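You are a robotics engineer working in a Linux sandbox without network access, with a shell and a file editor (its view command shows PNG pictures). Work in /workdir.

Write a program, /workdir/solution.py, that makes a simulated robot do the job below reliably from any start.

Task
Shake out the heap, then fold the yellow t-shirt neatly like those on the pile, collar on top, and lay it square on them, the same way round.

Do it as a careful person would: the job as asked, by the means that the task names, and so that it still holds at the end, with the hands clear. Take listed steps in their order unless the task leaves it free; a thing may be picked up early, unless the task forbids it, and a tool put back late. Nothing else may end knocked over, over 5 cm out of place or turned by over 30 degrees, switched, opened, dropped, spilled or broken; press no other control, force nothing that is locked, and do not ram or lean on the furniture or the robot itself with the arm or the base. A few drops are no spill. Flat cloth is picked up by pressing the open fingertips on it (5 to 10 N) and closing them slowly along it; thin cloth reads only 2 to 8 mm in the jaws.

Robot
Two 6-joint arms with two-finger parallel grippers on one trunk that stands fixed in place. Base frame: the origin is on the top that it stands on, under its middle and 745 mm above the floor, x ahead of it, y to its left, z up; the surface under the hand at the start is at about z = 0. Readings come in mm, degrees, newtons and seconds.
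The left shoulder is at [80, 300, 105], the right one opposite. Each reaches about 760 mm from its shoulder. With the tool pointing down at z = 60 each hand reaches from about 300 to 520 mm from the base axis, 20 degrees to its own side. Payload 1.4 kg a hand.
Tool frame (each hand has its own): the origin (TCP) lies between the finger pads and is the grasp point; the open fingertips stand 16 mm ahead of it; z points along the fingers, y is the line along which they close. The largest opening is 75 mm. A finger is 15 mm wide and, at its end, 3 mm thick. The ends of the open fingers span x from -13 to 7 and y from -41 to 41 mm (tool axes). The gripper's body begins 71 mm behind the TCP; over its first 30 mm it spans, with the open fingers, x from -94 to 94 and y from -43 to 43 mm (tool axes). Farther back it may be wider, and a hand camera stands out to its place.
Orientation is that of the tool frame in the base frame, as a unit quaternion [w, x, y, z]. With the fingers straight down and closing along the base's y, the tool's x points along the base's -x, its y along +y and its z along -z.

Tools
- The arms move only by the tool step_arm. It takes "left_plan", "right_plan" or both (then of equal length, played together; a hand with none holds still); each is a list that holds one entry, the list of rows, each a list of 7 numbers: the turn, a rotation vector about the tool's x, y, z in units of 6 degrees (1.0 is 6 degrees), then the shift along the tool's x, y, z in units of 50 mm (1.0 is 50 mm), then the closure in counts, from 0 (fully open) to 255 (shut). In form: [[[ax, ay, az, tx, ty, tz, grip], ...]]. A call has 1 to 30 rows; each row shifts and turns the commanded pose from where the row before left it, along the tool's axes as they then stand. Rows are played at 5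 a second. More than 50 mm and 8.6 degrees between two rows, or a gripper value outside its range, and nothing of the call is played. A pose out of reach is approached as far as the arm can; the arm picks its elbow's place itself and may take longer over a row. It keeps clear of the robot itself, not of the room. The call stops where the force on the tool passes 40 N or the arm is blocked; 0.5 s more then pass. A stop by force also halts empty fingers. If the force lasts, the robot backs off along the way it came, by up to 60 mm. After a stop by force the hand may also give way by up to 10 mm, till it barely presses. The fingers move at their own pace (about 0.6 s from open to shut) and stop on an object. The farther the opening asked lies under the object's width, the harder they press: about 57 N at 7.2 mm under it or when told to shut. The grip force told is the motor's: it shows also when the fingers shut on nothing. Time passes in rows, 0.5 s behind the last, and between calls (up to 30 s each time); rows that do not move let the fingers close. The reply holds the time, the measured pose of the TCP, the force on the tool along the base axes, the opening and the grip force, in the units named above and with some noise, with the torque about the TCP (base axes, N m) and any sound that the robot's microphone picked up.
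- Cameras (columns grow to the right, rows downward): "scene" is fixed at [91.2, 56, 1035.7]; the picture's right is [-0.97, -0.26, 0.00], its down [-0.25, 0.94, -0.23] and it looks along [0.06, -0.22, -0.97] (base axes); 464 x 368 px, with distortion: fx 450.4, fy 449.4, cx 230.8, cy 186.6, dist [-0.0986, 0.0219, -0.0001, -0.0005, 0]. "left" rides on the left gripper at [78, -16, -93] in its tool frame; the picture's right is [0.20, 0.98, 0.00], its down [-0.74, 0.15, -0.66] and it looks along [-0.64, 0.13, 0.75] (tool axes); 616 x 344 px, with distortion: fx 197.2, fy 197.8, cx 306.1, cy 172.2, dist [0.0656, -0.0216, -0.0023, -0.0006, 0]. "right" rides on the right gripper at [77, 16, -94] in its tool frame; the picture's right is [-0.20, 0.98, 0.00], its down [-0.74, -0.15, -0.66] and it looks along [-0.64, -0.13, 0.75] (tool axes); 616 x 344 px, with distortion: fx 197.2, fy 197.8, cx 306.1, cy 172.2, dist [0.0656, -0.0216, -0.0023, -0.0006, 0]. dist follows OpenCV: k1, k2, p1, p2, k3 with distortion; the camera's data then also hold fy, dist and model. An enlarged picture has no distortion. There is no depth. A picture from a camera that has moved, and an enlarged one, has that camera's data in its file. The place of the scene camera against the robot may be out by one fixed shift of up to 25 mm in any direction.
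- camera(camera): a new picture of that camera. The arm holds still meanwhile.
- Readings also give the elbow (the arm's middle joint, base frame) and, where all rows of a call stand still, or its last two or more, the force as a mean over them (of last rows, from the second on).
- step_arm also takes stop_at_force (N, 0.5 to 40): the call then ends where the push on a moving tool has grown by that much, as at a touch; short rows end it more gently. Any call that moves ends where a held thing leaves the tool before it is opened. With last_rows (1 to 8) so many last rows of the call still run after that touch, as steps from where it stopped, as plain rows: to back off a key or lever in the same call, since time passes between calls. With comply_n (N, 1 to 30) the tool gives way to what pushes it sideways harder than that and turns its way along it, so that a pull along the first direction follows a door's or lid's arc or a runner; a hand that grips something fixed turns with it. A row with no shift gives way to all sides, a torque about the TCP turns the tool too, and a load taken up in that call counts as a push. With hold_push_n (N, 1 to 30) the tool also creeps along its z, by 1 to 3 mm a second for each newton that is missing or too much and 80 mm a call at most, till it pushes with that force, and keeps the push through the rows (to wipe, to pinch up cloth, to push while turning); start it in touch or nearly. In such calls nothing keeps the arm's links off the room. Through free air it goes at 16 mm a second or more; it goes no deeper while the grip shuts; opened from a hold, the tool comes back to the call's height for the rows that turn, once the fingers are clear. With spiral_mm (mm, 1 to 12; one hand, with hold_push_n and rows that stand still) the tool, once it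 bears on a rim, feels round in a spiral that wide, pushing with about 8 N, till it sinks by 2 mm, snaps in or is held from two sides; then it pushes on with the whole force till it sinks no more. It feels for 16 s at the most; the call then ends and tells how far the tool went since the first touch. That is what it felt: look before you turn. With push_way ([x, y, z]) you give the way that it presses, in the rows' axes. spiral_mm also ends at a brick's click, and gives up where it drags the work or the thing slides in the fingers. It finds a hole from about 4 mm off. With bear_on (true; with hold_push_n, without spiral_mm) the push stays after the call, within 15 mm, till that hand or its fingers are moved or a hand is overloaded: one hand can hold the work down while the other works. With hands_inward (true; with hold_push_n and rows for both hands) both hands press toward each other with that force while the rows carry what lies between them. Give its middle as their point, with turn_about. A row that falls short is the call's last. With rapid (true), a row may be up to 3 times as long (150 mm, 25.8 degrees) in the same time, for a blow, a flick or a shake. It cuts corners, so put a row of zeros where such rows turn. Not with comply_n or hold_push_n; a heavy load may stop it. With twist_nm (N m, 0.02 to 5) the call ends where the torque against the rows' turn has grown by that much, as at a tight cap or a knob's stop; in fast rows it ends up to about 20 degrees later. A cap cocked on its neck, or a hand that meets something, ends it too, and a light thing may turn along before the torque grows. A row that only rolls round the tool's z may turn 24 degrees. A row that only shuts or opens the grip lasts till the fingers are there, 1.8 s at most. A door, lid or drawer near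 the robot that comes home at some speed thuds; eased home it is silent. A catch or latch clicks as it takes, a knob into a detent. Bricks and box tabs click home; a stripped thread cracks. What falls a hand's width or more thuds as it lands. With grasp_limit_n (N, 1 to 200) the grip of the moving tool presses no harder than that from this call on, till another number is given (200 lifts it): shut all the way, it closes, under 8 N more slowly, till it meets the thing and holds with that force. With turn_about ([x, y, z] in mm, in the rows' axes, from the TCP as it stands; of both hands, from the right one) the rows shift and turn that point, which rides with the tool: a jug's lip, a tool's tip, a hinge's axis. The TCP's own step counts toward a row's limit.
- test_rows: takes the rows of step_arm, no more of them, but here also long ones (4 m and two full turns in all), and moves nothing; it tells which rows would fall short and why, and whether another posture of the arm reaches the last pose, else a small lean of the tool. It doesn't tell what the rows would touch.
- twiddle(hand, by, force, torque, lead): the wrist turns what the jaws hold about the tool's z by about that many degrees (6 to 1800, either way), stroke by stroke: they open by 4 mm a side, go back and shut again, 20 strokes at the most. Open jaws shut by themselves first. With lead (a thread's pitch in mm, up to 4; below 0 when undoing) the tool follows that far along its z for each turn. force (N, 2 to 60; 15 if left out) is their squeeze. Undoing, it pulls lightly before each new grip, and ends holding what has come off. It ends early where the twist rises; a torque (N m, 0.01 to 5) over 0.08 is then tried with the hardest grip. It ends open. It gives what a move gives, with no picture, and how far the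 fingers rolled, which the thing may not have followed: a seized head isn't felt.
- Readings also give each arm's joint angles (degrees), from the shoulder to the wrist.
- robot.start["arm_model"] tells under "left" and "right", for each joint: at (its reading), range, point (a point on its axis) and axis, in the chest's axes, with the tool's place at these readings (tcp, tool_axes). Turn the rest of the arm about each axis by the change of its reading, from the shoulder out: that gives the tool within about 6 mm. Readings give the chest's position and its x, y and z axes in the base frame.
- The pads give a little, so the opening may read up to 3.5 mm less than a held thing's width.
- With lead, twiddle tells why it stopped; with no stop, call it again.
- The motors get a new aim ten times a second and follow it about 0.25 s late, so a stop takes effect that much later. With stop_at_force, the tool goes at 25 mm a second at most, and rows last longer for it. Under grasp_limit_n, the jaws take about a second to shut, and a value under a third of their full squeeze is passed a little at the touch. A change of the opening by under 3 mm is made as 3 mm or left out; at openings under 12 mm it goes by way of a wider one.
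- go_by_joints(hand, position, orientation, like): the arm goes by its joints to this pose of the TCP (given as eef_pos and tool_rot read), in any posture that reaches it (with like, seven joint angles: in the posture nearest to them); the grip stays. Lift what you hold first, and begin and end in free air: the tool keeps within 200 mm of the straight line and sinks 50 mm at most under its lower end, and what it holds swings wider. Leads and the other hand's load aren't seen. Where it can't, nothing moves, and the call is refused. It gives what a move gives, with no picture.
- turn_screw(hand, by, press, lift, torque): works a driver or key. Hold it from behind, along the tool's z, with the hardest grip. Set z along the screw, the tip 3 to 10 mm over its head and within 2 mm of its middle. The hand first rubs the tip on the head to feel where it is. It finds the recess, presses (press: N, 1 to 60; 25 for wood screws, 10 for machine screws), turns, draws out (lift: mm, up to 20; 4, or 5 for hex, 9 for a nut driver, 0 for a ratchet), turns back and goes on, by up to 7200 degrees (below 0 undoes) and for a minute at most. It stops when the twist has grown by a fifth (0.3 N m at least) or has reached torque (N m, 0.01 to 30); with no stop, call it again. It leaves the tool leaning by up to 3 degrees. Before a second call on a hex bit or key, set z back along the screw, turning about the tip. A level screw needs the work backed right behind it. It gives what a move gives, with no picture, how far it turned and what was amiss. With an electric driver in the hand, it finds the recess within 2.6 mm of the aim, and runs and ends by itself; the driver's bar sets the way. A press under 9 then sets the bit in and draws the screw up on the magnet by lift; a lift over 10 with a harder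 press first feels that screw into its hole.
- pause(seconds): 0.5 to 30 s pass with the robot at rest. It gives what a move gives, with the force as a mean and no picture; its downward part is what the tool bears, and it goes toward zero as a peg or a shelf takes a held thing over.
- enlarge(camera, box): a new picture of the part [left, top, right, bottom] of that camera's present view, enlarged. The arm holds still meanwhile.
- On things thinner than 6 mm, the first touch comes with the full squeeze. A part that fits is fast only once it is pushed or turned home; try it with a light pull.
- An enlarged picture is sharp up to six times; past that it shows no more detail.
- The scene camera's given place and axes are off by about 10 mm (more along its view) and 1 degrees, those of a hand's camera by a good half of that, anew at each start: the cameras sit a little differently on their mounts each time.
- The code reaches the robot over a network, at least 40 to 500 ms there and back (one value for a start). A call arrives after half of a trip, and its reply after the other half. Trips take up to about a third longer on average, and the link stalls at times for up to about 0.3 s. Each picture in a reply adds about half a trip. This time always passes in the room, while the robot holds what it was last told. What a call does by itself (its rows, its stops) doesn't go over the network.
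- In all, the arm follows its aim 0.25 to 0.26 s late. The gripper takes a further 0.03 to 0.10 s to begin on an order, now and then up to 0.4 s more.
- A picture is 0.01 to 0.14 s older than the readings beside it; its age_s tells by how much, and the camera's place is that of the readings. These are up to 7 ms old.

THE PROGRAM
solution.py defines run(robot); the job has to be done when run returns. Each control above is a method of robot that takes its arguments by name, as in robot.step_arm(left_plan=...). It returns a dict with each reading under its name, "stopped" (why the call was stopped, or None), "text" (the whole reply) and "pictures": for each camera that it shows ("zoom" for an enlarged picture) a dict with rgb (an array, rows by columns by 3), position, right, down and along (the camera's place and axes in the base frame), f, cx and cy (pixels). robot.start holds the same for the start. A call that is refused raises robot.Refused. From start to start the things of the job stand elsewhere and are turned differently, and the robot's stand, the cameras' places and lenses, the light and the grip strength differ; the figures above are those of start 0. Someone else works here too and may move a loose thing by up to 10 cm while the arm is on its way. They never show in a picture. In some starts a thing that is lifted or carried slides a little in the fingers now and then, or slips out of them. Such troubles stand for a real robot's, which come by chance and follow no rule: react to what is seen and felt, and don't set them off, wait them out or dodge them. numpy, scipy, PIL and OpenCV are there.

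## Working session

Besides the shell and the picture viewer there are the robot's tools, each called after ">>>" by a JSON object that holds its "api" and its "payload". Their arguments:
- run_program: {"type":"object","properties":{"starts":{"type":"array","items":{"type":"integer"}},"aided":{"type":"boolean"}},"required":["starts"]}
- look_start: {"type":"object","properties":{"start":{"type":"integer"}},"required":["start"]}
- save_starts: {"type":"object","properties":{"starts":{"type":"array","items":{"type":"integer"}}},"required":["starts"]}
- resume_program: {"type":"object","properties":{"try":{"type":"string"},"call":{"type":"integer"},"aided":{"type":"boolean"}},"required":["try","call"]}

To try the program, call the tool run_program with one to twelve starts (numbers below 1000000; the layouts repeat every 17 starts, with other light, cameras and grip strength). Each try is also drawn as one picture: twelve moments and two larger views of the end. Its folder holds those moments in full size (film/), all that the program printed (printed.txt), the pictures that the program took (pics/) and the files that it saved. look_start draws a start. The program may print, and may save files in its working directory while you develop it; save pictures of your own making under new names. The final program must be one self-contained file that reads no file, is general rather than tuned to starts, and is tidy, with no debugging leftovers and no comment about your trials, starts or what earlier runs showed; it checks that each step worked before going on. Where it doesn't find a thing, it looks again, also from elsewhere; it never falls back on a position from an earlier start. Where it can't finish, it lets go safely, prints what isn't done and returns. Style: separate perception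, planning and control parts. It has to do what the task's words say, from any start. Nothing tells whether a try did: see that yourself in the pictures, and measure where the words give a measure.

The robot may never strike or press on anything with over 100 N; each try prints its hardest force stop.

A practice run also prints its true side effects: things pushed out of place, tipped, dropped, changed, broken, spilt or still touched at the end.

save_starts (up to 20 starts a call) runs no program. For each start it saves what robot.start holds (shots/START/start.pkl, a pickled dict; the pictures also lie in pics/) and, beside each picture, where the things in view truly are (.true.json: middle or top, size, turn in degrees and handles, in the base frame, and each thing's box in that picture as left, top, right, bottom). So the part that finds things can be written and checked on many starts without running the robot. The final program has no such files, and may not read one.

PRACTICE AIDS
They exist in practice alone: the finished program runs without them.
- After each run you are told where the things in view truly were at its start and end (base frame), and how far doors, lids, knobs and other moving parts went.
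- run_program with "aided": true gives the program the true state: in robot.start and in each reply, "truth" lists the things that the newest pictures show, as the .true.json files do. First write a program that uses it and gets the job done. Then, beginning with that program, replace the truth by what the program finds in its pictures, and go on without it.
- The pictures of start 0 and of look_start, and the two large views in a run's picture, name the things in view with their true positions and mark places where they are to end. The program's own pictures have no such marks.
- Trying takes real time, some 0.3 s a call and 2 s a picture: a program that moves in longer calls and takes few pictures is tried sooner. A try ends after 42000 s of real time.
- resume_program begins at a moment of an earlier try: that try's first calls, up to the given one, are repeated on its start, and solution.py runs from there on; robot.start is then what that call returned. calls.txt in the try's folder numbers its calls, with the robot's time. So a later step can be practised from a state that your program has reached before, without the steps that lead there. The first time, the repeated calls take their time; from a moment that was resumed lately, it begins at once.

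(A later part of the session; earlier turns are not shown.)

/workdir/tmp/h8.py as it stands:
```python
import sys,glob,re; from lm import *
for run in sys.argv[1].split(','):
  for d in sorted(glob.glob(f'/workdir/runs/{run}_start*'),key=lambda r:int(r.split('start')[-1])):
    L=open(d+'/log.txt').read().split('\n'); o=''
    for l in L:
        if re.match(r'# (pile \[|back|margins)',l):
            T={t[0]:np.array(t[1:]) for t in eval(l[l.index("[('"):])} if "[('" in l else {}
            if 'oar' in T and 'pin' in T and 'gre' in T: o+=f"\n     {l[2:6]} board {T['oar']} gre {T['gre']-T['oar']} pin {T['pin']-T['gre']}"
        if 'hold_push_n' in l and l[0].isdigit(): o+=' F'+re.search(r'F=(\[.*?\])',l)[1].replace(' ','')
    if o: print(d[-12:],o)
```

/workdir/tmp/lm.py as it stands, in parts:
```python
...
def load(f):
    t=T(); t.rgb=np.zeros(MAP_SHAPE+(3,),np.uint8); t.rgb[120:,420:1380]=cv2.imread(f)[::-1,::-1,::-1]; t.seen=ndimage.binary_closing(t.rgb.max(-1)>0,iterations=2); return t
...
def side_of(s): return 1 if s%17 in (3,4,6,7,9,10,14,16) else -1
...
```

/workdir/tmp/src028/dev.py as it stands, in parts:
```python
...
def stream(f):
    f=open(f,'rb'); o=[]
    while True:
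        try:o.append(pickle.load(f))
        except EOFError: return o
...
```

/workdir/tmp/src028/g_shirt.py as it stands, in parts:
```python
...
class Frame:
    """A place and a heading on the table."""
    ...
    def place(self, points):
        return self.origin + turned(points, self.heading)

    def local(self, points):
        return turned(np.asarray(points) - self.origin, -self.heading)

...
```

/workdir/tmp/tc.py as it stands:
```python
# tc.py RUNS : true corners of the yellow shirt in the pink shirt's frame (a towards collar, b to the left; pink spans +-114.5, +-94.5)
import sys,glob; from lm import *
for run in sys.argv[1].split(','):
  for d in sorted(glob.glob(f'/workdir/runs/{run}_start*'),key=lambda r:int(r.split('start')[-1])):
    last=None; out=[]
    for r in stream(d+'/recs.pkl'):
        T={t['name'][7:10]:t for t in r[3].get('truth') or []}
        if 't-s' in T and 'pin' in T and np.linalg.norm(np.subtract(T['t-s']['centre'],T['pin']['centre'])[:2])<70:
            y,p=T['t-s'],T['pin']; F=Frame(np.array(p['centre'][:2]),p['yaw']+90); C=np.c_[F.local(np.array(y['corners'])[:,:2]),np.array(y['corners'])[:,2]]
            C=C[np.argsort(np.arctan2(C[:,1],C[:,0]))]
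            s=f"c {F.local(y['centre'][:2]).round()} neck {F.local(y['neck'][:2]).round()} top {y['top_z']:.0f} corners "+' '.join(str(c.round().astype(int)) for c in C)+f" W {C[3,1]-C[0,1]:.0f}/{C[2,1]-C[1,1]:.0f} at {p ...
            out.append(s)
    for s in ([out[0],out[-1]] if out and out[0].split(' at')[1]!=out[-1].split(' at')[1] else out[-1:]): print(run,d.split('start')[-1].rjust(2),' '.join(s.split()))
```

View /workdir/tmp/a.png

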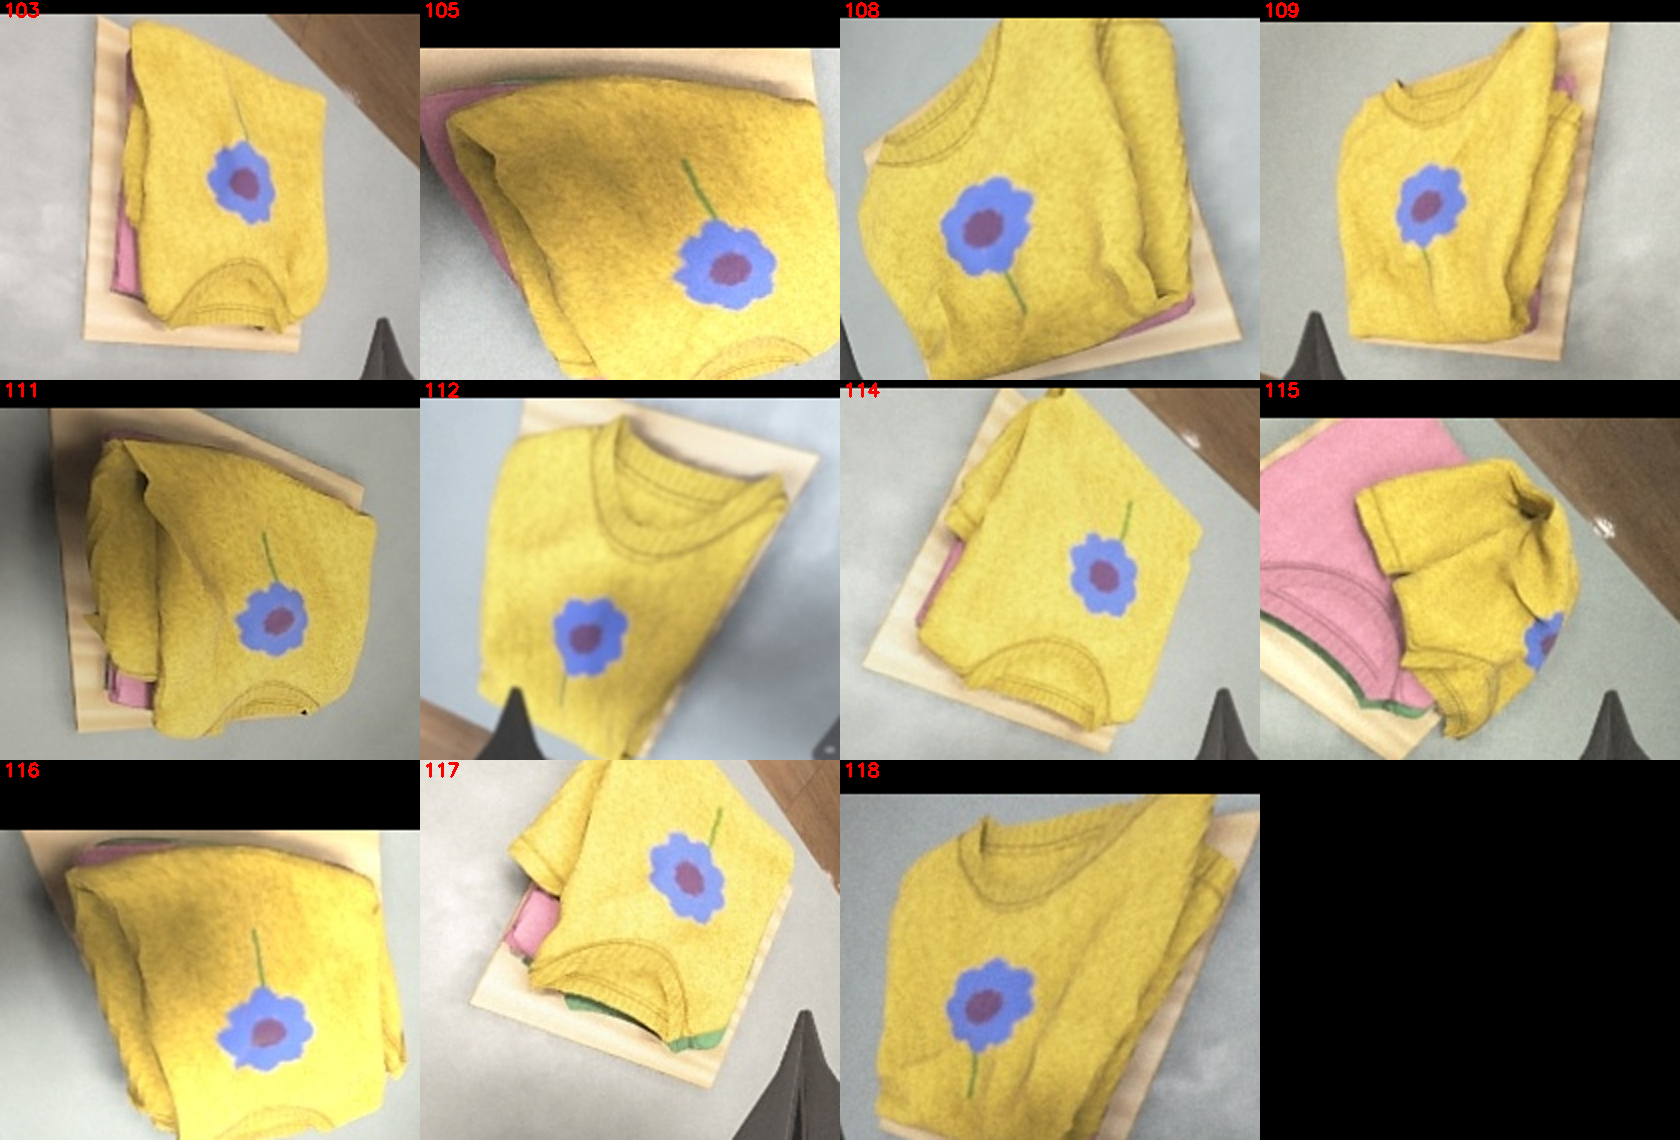

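```bash
cd /workdir/tmp; python tc.py 026,027,028; python h8.py 028 | grep -A5 -E 'start(103|114|115|117|105)'
```

```text
026  0 c [-12. 3.] neck [108. -7.] top 97 corners [-92 -75 87] [107 -87 58] [83 98 52] [-84 87 59] W 162/185 at [381.0, -236.0]
026  0 c [-11. 10.] neck [113. 7.] top 89 corners [-87 -82 69] [109 -73 58] [ 85 112 45] [-121 82 74] W 164/185 at [355.0, -598.0]
026  2 c [-15. 3.] neck [101. 11.] top 108 corners [-94 -66 70] [ 91 -97 54] [ 70 108 51] [-95 79 55] W 145/205 at [360.0, -228.0]
026  2 c [-21. 7.] neck [95. 18.] top 94 corners [-109 -61 66] [ 89 -89 57] [ 64 112 45] [-117 81 78] W 142/202 at [311.0, -508.0]
026  3 c [-6. -2.] neck [117. -11.] top 93 corners [-95 -79 80] [112 -88 56] [107 92 64] [-91 90 68] W 169/180 at [400.0, 127.0]
026  3 c [-6. -2.] neck [117. -11.] top 82 corners [-109 -81 66] [112 -87 54] [107 91 64] [-95 90 55] W 170/178 at [108.0, 551.0]
026  4 c [-10. 6.] neck [111. -22.] top 92 corners [-99 -91 87] [104 -90 52] [ 97 115 43] [-101 76 85] W 167/205 at [408.0, 183.0]
026  4 c [-11. 6.] neck [110. -20.] top 86 corners [-107 -97 73] [106 -88 55] [ 95 114 39] [-106 82 72] W 179/202 at [91.0, 585.0]
026  5 c [-18. 3.] neck [106. 10.] top 108 corners [-93 -73 94] [104 -81 53] [ 79 105 51] [-88 82 61] W 155/186 at [365.0, -252.0]
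026  5 c [-19. 5.] neck [108. 12.] top 92 corners [-107 -76 80] [106 -78 55] [ 82 108 47] [-120 81 66] W 157/186 at [309.0, -466.0]
026  6 c [-17. 1.] neck [97. -2.] top 96 corners [-101 -77 94] [ 78 -109 57] [83 98 49] [-94 87 82] W 164/207 at [405.0, 142.0]
026  6 c [-17. 3.] neck [98. 1.] top 84 corners [-111 -93 75] [ 77 -114 51] [ 84 100 48] [-116 85 66] W 178/214 at [206.0, 570.0]
026  7 c [-7. -8.] neck [116. -4.] top 101 corners [-88 -96 89] [ 105 -103 53] [97 99 57] [-95 85 82] W 181/202 at [431.0, 131.0]
026  7 c [-7. -9.] neck [117. -4.] top 79 corners [ -97 -114 58] [ 109 -101 52] [ 93 104 54] [-113 78 63] W 192/205 at [200.0, 688.0]
026  8 c [-17. -1.] neck [97. -2.] top 98 corners [-89 -88 79] [102 -72 61] [89 76 64] [-91 82 66] W 170/148 at [380.0, -220.0]
026  8 c [-15. 3.] neck [103. 5.] top 90 corners [-98 -85 70] [101 -71 60] [94 84 61] [-116 73 66] W 158/155 at [383.0, -544.0]
026  9 c [-10. 8.] neck [100. 11.] top 94 corners [-79 -87 76] [ 66 -137 30] [ 74 112 38] [-105 86 80] W 173/248 at [421.0, 165.0]
026  9 c [-10. 7.] neck [100. 9.] top 86 corners [-90 -89 66] [ 65 -130 16] [ 78 108 40] [-112 87 67] W 176/238 at [74.0, 601.0]
026 11 c [-11. 3.] neck [106. 13.] top 106 corners [-95 -67 91] [101 -84 53] [92 94 56] [-84 81 63] W 148/178 at [383.0, -227.0]
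026 11 c [-12. 5.] neck [105. 15.] top 92 corners [-94 -82 64] [105 -81 61] [96 94 55] [-110 89 68] W 172/176 at [344.0, -534.0]
026 14 c [ -9. -11.] neck [117. -37.] top 91 corners [-105 -88 83] [ 97 -111 52] [114 76 67] [-88 88 69] W 176/187 at [408.0, 126.0]
026 14 c [-11. -13.] neck [115. -37.] top 83 corners [-112 -102 65] [ 98 -111 49] [107 81 61] [-107 78 63] W 180/191 at [84.0, 589.0]
027  7 c [-6. 13.] neck [116. 5.] top 96 corners [-98 -70 83] [111 -82 63] [ 98 105 59] [-98 93 87] W 163/187 at [418.0, 134.0]
027  7 c [-8. 17.] neck [115. 15.] top 85 corners [-102 -69 74] [ 88 -94 60] [ 95 112 56] [-119 89 63] W 158/206 at [179.0, 674.0]
027  9 c [-7. 17.] neck [115. -1.] top 94 corners [-91 -73 89] [110 -82 60] [100 112 54] [-105 102 72] W 176/194 at [421.0, 142.0]
027  9 c [-9. 19.] neck [110. 4.] top 84 corners [-106 -79 74] [108 -77 68] [100 112 53] [-113 105 53] W 184/189 at [53.0, 582.0]
027 14 c [-4. 2.] neck [116. -24.] top 95 corners [-96 -82 80] [109 -99 70] [ 95 101 46] [-89 85 62] W 168/201 at [410.0, 97.0]
027 14 c [-5. 3.] neck [115. -17.] top 88 corners [-96 -92 66] [112 -90 66] [ 91 104 43] [-90 88 55] W 180/194 at [64.0, 582.0]
027 16 c [-7. 18.] neck [115. 32.] top 96 corners [-90 -60 91] [ 85 -99 59] [121 86 38] [-102 88 75] W 149/185 at [409.0, 130.0]
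027 16 c [-7. 17.] neck [114. 31.] top 81 corners [-91 -81 72] [ 85 -101 58] [ 85 119 22] [-117 86 67] W 167/220 at [156.0, 587.0]
027 20 c [-9. 10.] neck [106. 6.] top 103 corners [-100 -69 85] [105 -88 64] [ 81 105 46] [-95 92 69] W 161/193 at [404.0, 126.0]
027 20 c [-9. 10.] neck [106. 6.] top 82 corners [-100 -80 72] [105 -88 64] [ 82 105 44] [-116 87 64] W 167/193 at [87.0, 549.0]
028 103 c [-15. -1.] neck [109. -5.] top 96 corners [-80 -98 75] [123 -54 45] [82 89 57] [-89 88 62] W 186/143 at [399.0, -255.0]
028 103 c [-18. 5.] neck [111. 4.] top 84 corners [-107 -86 67] [108 -62 54] [85 99 57] [-122 77 73] W 163/161 at [388.0, -590.0]
028 105 c [-8. 19.] neck [116. 3.] top 89 corners [-90 -68 84] [114 -73 63] [ 98 105 50] [-102 105 74] W 174/178 at [414.0, 129.0]
028 105 c [-10. 21.] neck [113. 6.] top 81 corners [-108 -68 74] [112 -69 63] [ 95 110 42] [-111 108 53] W 176/180 at [91.0, 532.0]
028 108 c [-6. 3.] neck [108. 12.] top 96 corners [-74 -82 81] [116 -79 66] [ 71 108 41] [-92 84 81] W 166/187 at [418.0, 146.0]
028 108 c [-4. 4.] neck [108. 14.] top 88 corners [-93 -83 73] [118 -76 66] [ 72 110 40] [-105 80 71] W 163/186 at [180.0, 573.0]
028 109 c [-5. 7.] neck [115. -10.] top 92 corners [-100 -77 82] [118 -85 66] [ 92 108 48] [-91 101 57] W 178/193 at [427.0, 115.0]
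028 109 c [-6. 11.] neck [114. -3.] top 92 corners [-106 -77 73] [119 -75 67] [ 96 107 46] [-114 84 68] W 161/182 at [180.0, 678.0]
028 111 c [-12. 4.] neck [100. 11.] top 94 corners [-96 -92 83] [ 96 -76 64] [ 82 117 52] [-99 90 81] W 182/193 at [422.0, 153.0]
028 111 c [-12. 8.] neck [101. 20.] top 90 corners [-103 -92 76] [ 96 -71 65] [ 80 123 41] [-111 87 71] W 180/193 at [53.0, 583.0]
028 112 c [-4. -3.] neck [116. -37.] top 89 corners [-95 -85 85] [ 110 -103 55] [104 89 47] [-91 87 70] W 172/192 at [426.0, 104.0]
028 112 c [-4. -3.] neck [116. -35.] top 85 corners [-102 -88 69] [ 111 -102 57] [102 91 48] [-105 80 69] W 168/194 at [98.0, 618.0]
028 114 c [-14. 2.] neck [117. 10.] top 103 corners [-96 -82 56] [102 -88 53] [ 94 106 50] [-83 84 65] W 166/194 at [378.0, -223.0]
028 114 c [-18. 3.] neck [116. 10.] top 86 corners [-127 -71 62] [102 -87 54] [ 94 106 48] [-109 90 67] W 161/193 at [333.0, -567.0]
028 115 c [-18. -0.] neck [105. -6.] top 105 corners [-98 -80 71] [ 65 -99 54] [101 96 53] [-74 87 73] W 168/195 at [370.0, -242.0]
028 115 c [-41. 56.] neck [77. 67.] top 110 corners [-121 -29 73] [ 1 -75 56] [ 87 127 22] [-130 118 22] W 148/202 at [415.0, -512.0]
028 116 c [-7. -8.] neck [110. -46.] top 97 corners [-93 -79 82] [ 105 -107 48] [110 71 56] [-80 90 61] W 169/178 at [408.0, 144.0]
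028 116 c [-7. -7.] neck [108. -41.] top 84 corners [-103 -91 60] [ 105 -102 46] [107 74 57] [-104 81 61] W 172/176 at [72.0, 591.0]
028 117 c [-16. -6.] neck [104. -13.] top 101 corners [-99 -79 59] [117 -66 54] [85 80 60] [-86 75 64] W 154/147 at [374.0, -232.0]
028 117 c [-18. -4.] neck [106. -11.] top 90 corners [-116 -78 83] [117 -64 53] [87 82 60] [-112 81 72] W 159/145 at [403.0, -467.0]
028 118 c [-3. 7.] neck [118. -4.] top 93 corners [-75 -85 62] [113 -88 65] [ 98 101 52] [-103 85 86] W 170/189 at [414.0, 161.0]
028 118 c [-3. 8.] neck [118. -2.] top 84 corners [-96 -81 68] [116 -84 64] [ 98 102 54] [-111 84 71] W 165/186 at [157.0, 585.0]
028_start103 
     pile board [ 382. -603.  108.] gre [-6. -4. -2.] pin [ 9. 10.  3.] F[0,-8,25] F[1,-8,24] F[7,-6,26] F[8,-6,25] F[1,2,22]
     pile board [ 394. -261.   93.] gre [-8. -2. -2.] pin [13.  8.  3.]
     marg board [ 394. -261.   93.] gre [-8. -2. -2.] pin [13.  8.  3.] F[-1,8,18] F[-2,7,19] F[-2,9,20] F[-4,5,21]
     back board [ 384. -596.  106.] gre [-6. -6. -2.] pin [10. 12.  3.]
028_start105 
     pile board [100. 540. -93.] gre [ 4. -3. -2.] pin [-10.  -1.   3.] F[-5,7,25] F[-4,6,20] F[-3,10,25] F[-4,8,23] F[0,-2,21]
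     pile board [386. 154. -95.] gre [ 36. -10.  -1.] pin [-7. -1.  3.]
     marg board [386. 154. -95.] gre [36. -9. -1.] pin [ -8. -16.   2.] F[5,-8,25] F[11,1,33] F[10,5,31] F[2,1,22]
     back board [ 62. 556. -93.] gre [36. -6. -2.] pin [ -7. -18.   3.]
028_start106 
--
028_start114 
     pile board [ 327. -563.   83.] gre [-4.  6. -2.] pin [10. -2.  3.] F[-2,-9,24] F[-2,-8,21] F[0,-8,24] F[2,1,20]
     pile board [ 372. -228.   85.] gre [-4.  5. -2.] pin [10.  0.  3.]
     marg board [ 372. -228.   85.] gre [-4.  5. -2.] pin [10.  0.  3.] F[0,9,18] F[1,8,24] F[-3,8,18] F[0,3,24]
     back board [ 328. -571.   83.] gre [-5.  6. -1.] pin [10. -2.  3.]
028_start115 
     pile board [ 396. -599.   59.] gre [-1. -2. -1.] pin [8. 3. 2.] F[3,-8,26] F[4,-8,20] F[4,-7,21] F[3,-1,22]
     pile board [ 364. -250.   78.] gre [-4.  6. -1.] pin [10.  2.  3.]
     marg board [ 364. -250.   78.] gre [-4.  6. -1.] pin [10.  2.  2.] F[-2,7,15] F[-2,8,15] F[0,8,18] F[3,6,18] F[-8,1,27]
     back board [ 408. -519.   74.] gre [-4.  3. -2.] pin [11.  4.  3.] F[-2,8,12] F[-1,7,15] F[4,5,17] F[-9,2,26]
     back board [ 406. -527.   73.] gre [-3.  2. -1.] pin [11.  3.  3.]
--
028_start117 
     pile board [ 390. -460.  104.] gre [-6. -7. -2.] pin [10. 12.  3.] F[2,-9,23] F[2,-8,24] F[-1,-2,17]
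     pile board [ 363. -252.   93.] gre [-7. -1. -2.] pin [18. 21.  3.]
     marg board [ 363. -252.   93.] gre [-7. -1. -2.] pin [18. 21.  3.] F[-2,7,21] F[-2,10,24] F[-3,9,21] F[-1,1,23]
     back board [ 395. -488.  102.] gre [-6. -6. -1.] pin [14. 27.  2.]
028_start118 
```

```bash
cd /workdir/tmp; cat fin.py; cat lm.py; python - <<'E'
import json,glob
for f in sorted(glob.glob('../shots/*/pics/*.true.json'))[:3]:
    t=json.load(open(f))
    t=t if isinstance(t,list) else t.get('things',t)
    for x in t: print(x)
E
```

```text
# fin.py RUN [starts] : strip, packet and top, each in its own frame
import sys,re; from lm import *
run=sys.argv[1]; only=sys.argv[2].split(',') if len(sys.argv)>2 and sys.argv[2] else None; sc=float(sys.argv[3]) if len(sys.argv)>3 else .8; cols=[]
def frame_of(line,shape):
    a,b=shape-shape.mean(0),line-line.mean(0); h=np.degrees(np.arctan2((a[:,0]*b[:,1]-a[:,1]*b[:,0]).sum(),(a*b).sum())); return Frame(line.mean(0),h,shape.mean(0))
def cut(d,rec,shape,u0,u1,tx):
    F=frame_of(rec[2][1],shape); t=load(d+'/'+rec[0]); U,W=np.meshgrid(np.arange(u1,u0,-1/sc),np.arange(140,-140,-1/sc),indexing='ij')
    P=(F.place(np.stack([U,W],-1))-MAP_ORIGIN).astype(np.float32); im=cv2.remap(t.rgb[...,::-1].copy(),P[...,1],P[...,0],cv2.INTER_CUBIC)
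    for u,v in shape: cv2.circle(im,(int((140-v)*sc),int((u1-u)*sc)),1,(255,0,255),-1)
    cv2.putText(im,tx,(3,14),0,.5,(0,0,255),1); return im
for d in sorted(glob.glob(f'/workdir/runs/{run}_start*'),key=lambda r:int(r.split('start')[-1])):
    s=d.split('start')[-1]
    if only and s not in only: continue
    M=stream(d+'/maps.pkl'); col=[]; S=pattern((1,-1))
    for names,shape,u0,u1 in ((('side','tuck'),S,-25,460),(('half',),FOLDED,180,465),(('top',),PILED,175,475)):
        R=[m for m in M if m[0][8:-4] in names and len(m[2])>1 and len(m[2][1])==len(shape)]
        col.append(cut(d,R[-1],shape,u0,u1,s+' '+R[-1][0][8:-4]) if R else np.zeros((len(np.arange(u1,u0,-1/sc)),len(np.arange(140,-140,-1/sc)),3),np.uint8))
    if col[-1].any() or only: cols.append(np.vstack(col))
cv2.imwrite('/workdir/tmp/a.png',np.hstack(cols))
import sys,glob,time; sys.path.insert(0,'/workdir/src')
from g_shirt import *
from dev import stream
class T(TableMap):
    def __init__(s): pass
def load(f):
    t=T(); t.rgb=np.zeros(MAP_SHAPE+(3,),np.uint8); t.rgb[120:,420:1380]=cv2.imread(f)[::-1,::-1,::-1]; t.seen=ndimage.binary_closing(t.rgb.max(-1)>0,iterations=2); return t
def each(pat,names=None):
    for d in sorted(glob.glob('/workdir/runs/'+pat),key=lambda r:(r.split('_')[0],int(r.split('start')[-1].split('_')[0]))):
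        try: M=stream(d+'/maps.pkl')
        except FileNotFoundError: continue
        for f,marks,lines,truth in M:
            if names and f[8:-4] not in names: continue
            y=[t for t in truth or [] if 'yellow' in t['name']]
            yield d.split('/')[-1]+' '+f[4:-4],load(d+'/'+f),y[0] if y else None
class Sheet:
    def __init__(s,sc=.5,box=(60,640,-380,380)): s.ims=[]; s.sc=sc; s.box=box
    def add(s,rgb,text='',pts=(),pts2=(),box=None):
        x0,x1,y0,y1=[int(v) for v in (box if box is not None else s.box)]; P=400
        im=np.pad(rgb,((P,P),(P,P),(0,0)))[x0+140+P:x1+140+P,y0+900+P:y1+900+P][::-1,::-1,::-1]
        im=cv2.resize(np.ascontiguousarray(im),None,fx=s.sc,fy=s.sc,interpolation=cv2.INTER_AREA if s.sc<1 else cv2.INTER_CUBIC)
        for q,c,r in ((pts,(0,0,255),1),(pts2,(255,0,0),3)):
            for p in q: cv2.circle(im,(int((y1-p[1]-.5)*s.sc),int((x1-p[0]-.5)*s.sc)),r,c,-1)
        for k,t in enumerate(text.split('\n')): cv2.putText(im,t,(3,14+14*k),0,.45,(0,0,200),1)
        s.ims.append(im)
    def save(s,cols=4,name='a'):
        h=max(i.shape[0] for i in s.ims); w=max(i.shape[1] for i in s.ims); ims=[np.pad(i,((0,h-i.shape[0]),(0,w-i.shape[1]),(0,0))) for i in s.ims]
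        while len(ims)%cols: ims.append(ims[0]*0)
        cv2.imwrite(f'/workdir/tmp/{name}.png',np.vstack([np.hstack(ims[i:i+cols]) for i in range(0,len(ims),cols)]))
import json,pickle
def picture(f):
    p={k:(np.array(v) if isinstance(v,list) else v) for k,v in json.load(open(f[:-4]+'.json')).items()}; p['rgb']=cv2.imread(f)[...,::-1]; return p
def side_of(s): return 1 if s%17 in (3,4,6,7,9,10,14,16) else -1
def synth(points,F,flower=False):
    t=T(); t.rgb=np.full(MAP_SHAPE+(3,),150,np.uint8); t.seen=np.ones(MAP_SHAPE,bool)
    cv2.fillPoly(t.rgb,[(F.place(points)-MAP_ORIGIN)[:,::-1].round().astype(np.int32)],(240,200,50))
    if flower: cv2.circle(t.rgb,tuple(int(v) for v in (F.place(FLOWER)-MAP_ORIGIN)[::-1]),35,(90,110,230),-1)
    return Cloth([t])
np.set_printoptions(precision=1,suppress=True,linewidth=200)
def explain(C,now,paths,every=2):
    from c_reach import joint_angles,tool_axes,linkage,BALL_RADII,JOINT_LIMITS
    n=len(next(iter(paths.values())))
    for k in range(0,n,every):
        o=''; B={}; bad=False
        for h in SIDE:
            p=paths[h][k] if h in paths else now[h]; a,room=joint_angles(h,p[:3],tool_axes(p)); B[h]=linkage(h,a)[2]; d=np.degrees(a); m=np.minimum(d-JOINT_LIMITS[0],JOINT_LIMITS[1]-d)
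            cl=C.clearance(h,B[h]); bad|=min(m.min(),room,cl)<0
            o+=f" {p.round().astype(int).tolist()} j{m.argmin()+1}:{m.min():.0f} rm{room:.0f} cl{cl:.0f} |"
        G=np.linalg.norm(B['left'][:,None]-B['right'],axis=-1)-BALL_RADII[:,None]-BALL_RADII
        if bad or G.min()<23 or k==0 or k>=n-every: print(k,o,round(G.min()),[int(v) for v in np.unravel_index(G.argmin(),G.shape)])
{'name': 'yellow t-shirt', 'centre': [237.0, -42.0, 28.0], 'corners': [[326.0, -123.0, 13.0], [255.0, 68.0, 11.0], [121.0, 9.0, 8.0], [230.0, -142.0, 38.0]], 'top_z': 73.0, 'own_corners': [[299.0, -62.0, 2.0], [273.0, 26.0, 2.0], [243.0, 54.0, 1.0], [279.0, -126.0, 1.0]], 'lies_open': 0.21, 'neck': [137.0, -19.0, 2.0]}
{'name': 'folded pink t-shirt', 'centre': [345.0, -627.0, 39.0], 'size': [189.0, 229.0, 21.0], 'yaw': 105.0, 'tilt': 0, 'foot_top_z': [29.0, 50.0]}
{'name': 'folded green t-shirt', 'centre': [335.0, -640.0, 18.0], 'size': [189.0, 229.0, 21.0], 'yaw': 102.0, 'tilt': 0, 'foot_top_z': [6.0, 30.0]}
{'name': 'shirt board', 'centre': [341.0, -633.0, 4.0], 'size': [220.0, 270.0, 8.0], 'yaw': 103.0, 'tilt': 0, 'foot_top_z': [0.0, 8.0]}
{'name': 'yellow t-shirt', 'centre': [237.0, -42.0, 28.0], 'corners': [[326.0, -123.0, 13.0], [255.0, 68.0, 11.0], [121.0, 9.0, 8.0], [230.0, -142.0, 38.0]], 'top_z': 73.0, 'own_corners': [[299.0, -62.0, 2.0], [273.0, 26.0, 2.0], [243.0, 54.0, 1.0], [279.0, -126.0, 1.0]], 'lies_open': 0.21, 'neck': [137.0, -19.0, 2.0]}
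{'name': 'folded pink t-shirt', 'centre': [345.0, -627.0, 39.0], 'size': [189.0, 229.0, 21.0], 'yaw': 105.0, 'tilt': 0, 'foot_top_z': [29.0, 50.0], 'box': [-53, 3, 120, 210]}
{'name': 'folded green t-shirt', 'centre': [335.0, -640.0, 18.0], 'size': [189.0, 229.0, 21.0], 'yaw': 102.0, 'tilt': 0, 'foot_top_z': [6.0, 30.0], 'box': [-55, -25, 124, 165]}
{'name': 'shirt board', 'centre': [341.0, -633.0, 4.0], 'size': [220.0, 270.0, 8.0], 'yaw': 103.0, 'tilt': 0, 'foot_top_z': [0.0, 8.0], 'box': [-53, -55, 168, 208]}
{'name': 'yellow t-shirt', 'centre': [237.0, -42.0, 28.0], 'corners': [[326.0, -123.0, 13.0], [255.0, 68.0, 11.0], [121.0, 9.0, 8.0], [230.0, -142.0, 38.0]], 'top_z': 73.0, 'own_corners': [[299.0, -62.0, 2.0], [273.0, 26.0, 2.0], [243.0, 54.0, 1.0], [279.0, -126.0, 1.0]], 'lies_open': 0.21, 'neck': [137.0, -19.0, 2.0], 'box': [137, 179, 227, 277]}
{'name': 'folded pink t-shirt', 'centre': [345.0, -627.0, 39.0], 'size': [189.0, 229.0, 21.0], 'yaw': 105.0, 'tilt': 0, 'foot_top_z': [29.0, 50.0], 'box': [158, -6, 244, 28]}
{'name': 'folded green t-shirt', 'centre': [335.0, -640.0, 18.0], 'size': [189.0, 229.0, 21.0], 'yaw': 102.0, 'tilt': 0, 'foot_top_z': [6.0, 30.0], 'box': [237, -6, 245, 29]}
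{'name': 'shirt board', 'centre': [341.0, -633.0, 4.0], 'size': [220.0, 270.0, 8.0], 'yaw': 103.0, 'tilt': 0, 'foot_top_z': [0.0, 8.0], 'box': [153, -6, 255, 43]}
```

```bash
cd /workdir/tmp; cat > k1.py <<'E'
# k1.py RUNS [scale] : top maps in the pink's true frame with its rectangle (red) and the 25 mm limit (blue); hem corners h,i, cuffs A,B, neck N
import sys; from lm import *
sc=float(sys.argv[2]) if len(sys.argv)>2 else 1.0; ims=[]
for run in sys.argv[1].split(','):
  for d in sorted(glob.glob(f'/workdir/runs/{run}_start*'),key=lambda r:(side_of(int(r.split('start')[-1])),int(r.split('start')[-1]))):
    s=d.split('start')[-1]
    try: M=[m for m in stream(d+'/maps.pkl') if m[0][8:-4]=='top']
    except FileNotFoundError: continue
    for f,_,lines,truth in M:
        T={t['name'][7:10]:t for t in truth}
        if 'pin' not in T: continue
        y,p=T['t-s'],T['pin']; F=Frame(np.array(p['centre'][:2]),p['yaw']+90); t=load(d+'/'+f)
        U,W=np.meshgrid(np.arange(155,-160,-1/sc),np.arange(140,-140,-1/sc),indexing='ij')
        P=(F.place(np.stack([U,W],-1))-MAP_ORIGIN).astype(np.float32); im=cv2.remap(t.rgb[...,::-1].copy(),P[...,1],P[...,0],cv2.INTER_CUBIC)
        px=lambda q:(int((140-q[1])*sc),int((155-q[0])*sc))
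        cv2.rectangle(im,px((114.5,94.5)),px((-114.5,-94.5)),(0,0,255),1); cv2.rectangle(im,px((139.5,119.5)),px((-139.5,-119.5)),(255,0,0),1)
        for q,n in zip(F.local(np.array(y['own_corners']+[y['neck']])[:,:2]),'hiABN'): cv2.putText(im,n,tuple(np.add(px(q),(-4,4)).tolist()),0,.45,(160,0,0),1)
        for q in F.local(np.array(y['corners'])[:,:2]): cv2.circle(im,px(q),3,(0,140,0),-1)
        o=F.local(lines[0]); lo,hi=o.min(0),o.max(0)
        cv2.putText(im,f'{run} {s} {"LR"[side_of(int(s))<0]} {hi[0]-lo[0]:.0f}x{hi[1]-lo[1]:.0f}',(3,13),0,.5,(0,0,0),1); ims.append(im)
        print(run,s.rjust(3),'fold %4.0f collar %4.0f right %4.0f left %4.0f'%(-lo[0]-114.5,hi[0]-114.5,-lo[1]-94.5,hi[1]-94.5),'size',(hi-lo).round(),'h,i,A,B',F.local(np.array(y['own_corners'])[:,:2]).round().astype(int).tolist())
n=6
while len(ims)%n: ims.append(ims[0]*0)
cv2.imwrite('a.png',np.vstack([np.hstack(ims[i:i+n]) for i in range(0,len(ims),n)]))
E
python k1.py 026,027,028 1.1
```

```text
026   0 fold   11 collar   12 right   -5 left    5 size [252. 189.] h,i,A,B [[52, 75], [94, -49], [49, 27], [34, -25]]
026   2 fold   26 collar    2 right   -8 left   13 size [256. 194.] h,i,A,B [[51, 57], [57, -51], [32, 44], [41, -17]]
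026   5 fold    5 collar   14 right   -3 left    5 size [248. 191.] h,i,A,B [[59, 34], [63, -42], [18, 61], [45, -32]]
026   8 fold   12 collar   -7 right   -7 left    4 size [234. 186.] h,i,A,B [[55, 52], [73, -38], [50, 20], [25, -36]]
026  11 fold   -2 collar   21 right   16 left    6 size [248. 211.] h,i,A,B [[62, 49], [86, -46], [32, -33], [41, -20]]
026   3 fold   -1 collar   17 right   25 left    1 size [245. 215.] h,i,A,B [[71, 66], [68, -89], [33, 41], [61, -47]]
026   4 fold   -2 collar   16 right   24 left    2 size [243. 215.] h,i,A,B [[56, 51], [73, -84], [3, 30], [94, -1]]
026   6 fold    5 collar   -0 right    8 left   24 size [234. 221.] h,i,A,B [[66, 46], [72, -111], [12, 31], [54, -28]]
026   7 fold   19 collar   -8 right   34 left   19 size [240. 242.] h,i,A,B [[55, 44], [54, -104], [24, 24], [69, -33]]
026   9 fold    0 collar   -9 right   53 left   10 size [221. 253.] h,i,A,B [[74, 56], [59, -125], [7, 58], [63, -6]]
026  14 fold   15 collar   16 right   31 left    2 size [260. 222.] h,i,A,B [[60, 52], [40, -109], [49, 19], [79, -36]]
027   7 fold   18 collar    0 right   -7 left   18 size [248. 200.] h,i,A,B [[49, 78], [88, -96], [27, 53], [76, -11]]
027   9 fold   10 collar   -2 right   20 left   16 size [237. 225.] h,i,A,B [[37, 129], [59, -98], [51, 58], [82, 40]]
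027  14 fold   16 collar   11 right   16 left    9 size [256. 214.] h,i,A,B [[60, 101], [78, -90], [48, 43], [76, 4]]
027  16 fold    5 collar   23 right    3 left   25 size [257. 218.] h,i,A,B [[57, 69], [85, -96], [45, 49], [65, 21]]
027  20 fold    1 collar    3 right   -2 left   14 size [233. 201.] h,i,A,B [[56, 59], [82, -62], [53, 36], [51, -19]]
028 103 fold    8 collar   13 right   -1 left    3 size [251. 191.] h,i,A,B [[48, 72], [54, -38], [41, 26], [32, -28]]
028 114 fold    2 collar   27 right    3 left   10 size [257. 202.] h,i,A,B [[53, 36], [29, -55], [39, 52], [52, -33]]
028 115 fold   18 collar    3 right   24 left  -15 size [250. 198.] h,i,A,B [[61, 19], [46, -72], [17, 27], [43, -20]]
028 117 fold   17 collar    5 right   23 left  -10 size [250. 202.] h,i,A,B [[59, 46], [38, -69], [42, 19], [24, -24]]
028 105 fold    4 collar    7 right   -1 left   40 size [240. 228.] h,i,A,B [[59, 136], [69, -59], [21, 57], [72, 24]]
028 108 fold   -2 collar   10 right    1 left   31 size [237. 221.] h,i,A,B [[58, 83], [83, -96], [64, 48], [54, -22]]
028 109 fold   17 collar   -3 right   -8 left   41 size [243. 222.] h,i,A,B [[38, 118], [65, -95], [41, 52], [75, -16]]
028 111 fold   12 collar   -9 right   13 left   16 size [232. 218.] h,i,A,B [[75, 94], [46, -61], [55, 41], [53, -15]]
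028 112 fold    9 collar    5 right    2 left   11 size [243. 202.] h,i,A,B [[61, 55], [75, -52], [24, 31], [70, -26]]
028 116 fold   -2 collar    8 right   27 left   11 size [235. 227.] h,i,A,B [[55, 108], [63, -107], [33, 45], [64, -44]]
028 118 fold   -1 collar   19 right    7 left   15 size [246. 211.] h,i,A,B [[57, 80], [81, -96], [30, 32], [78, 21]]
```

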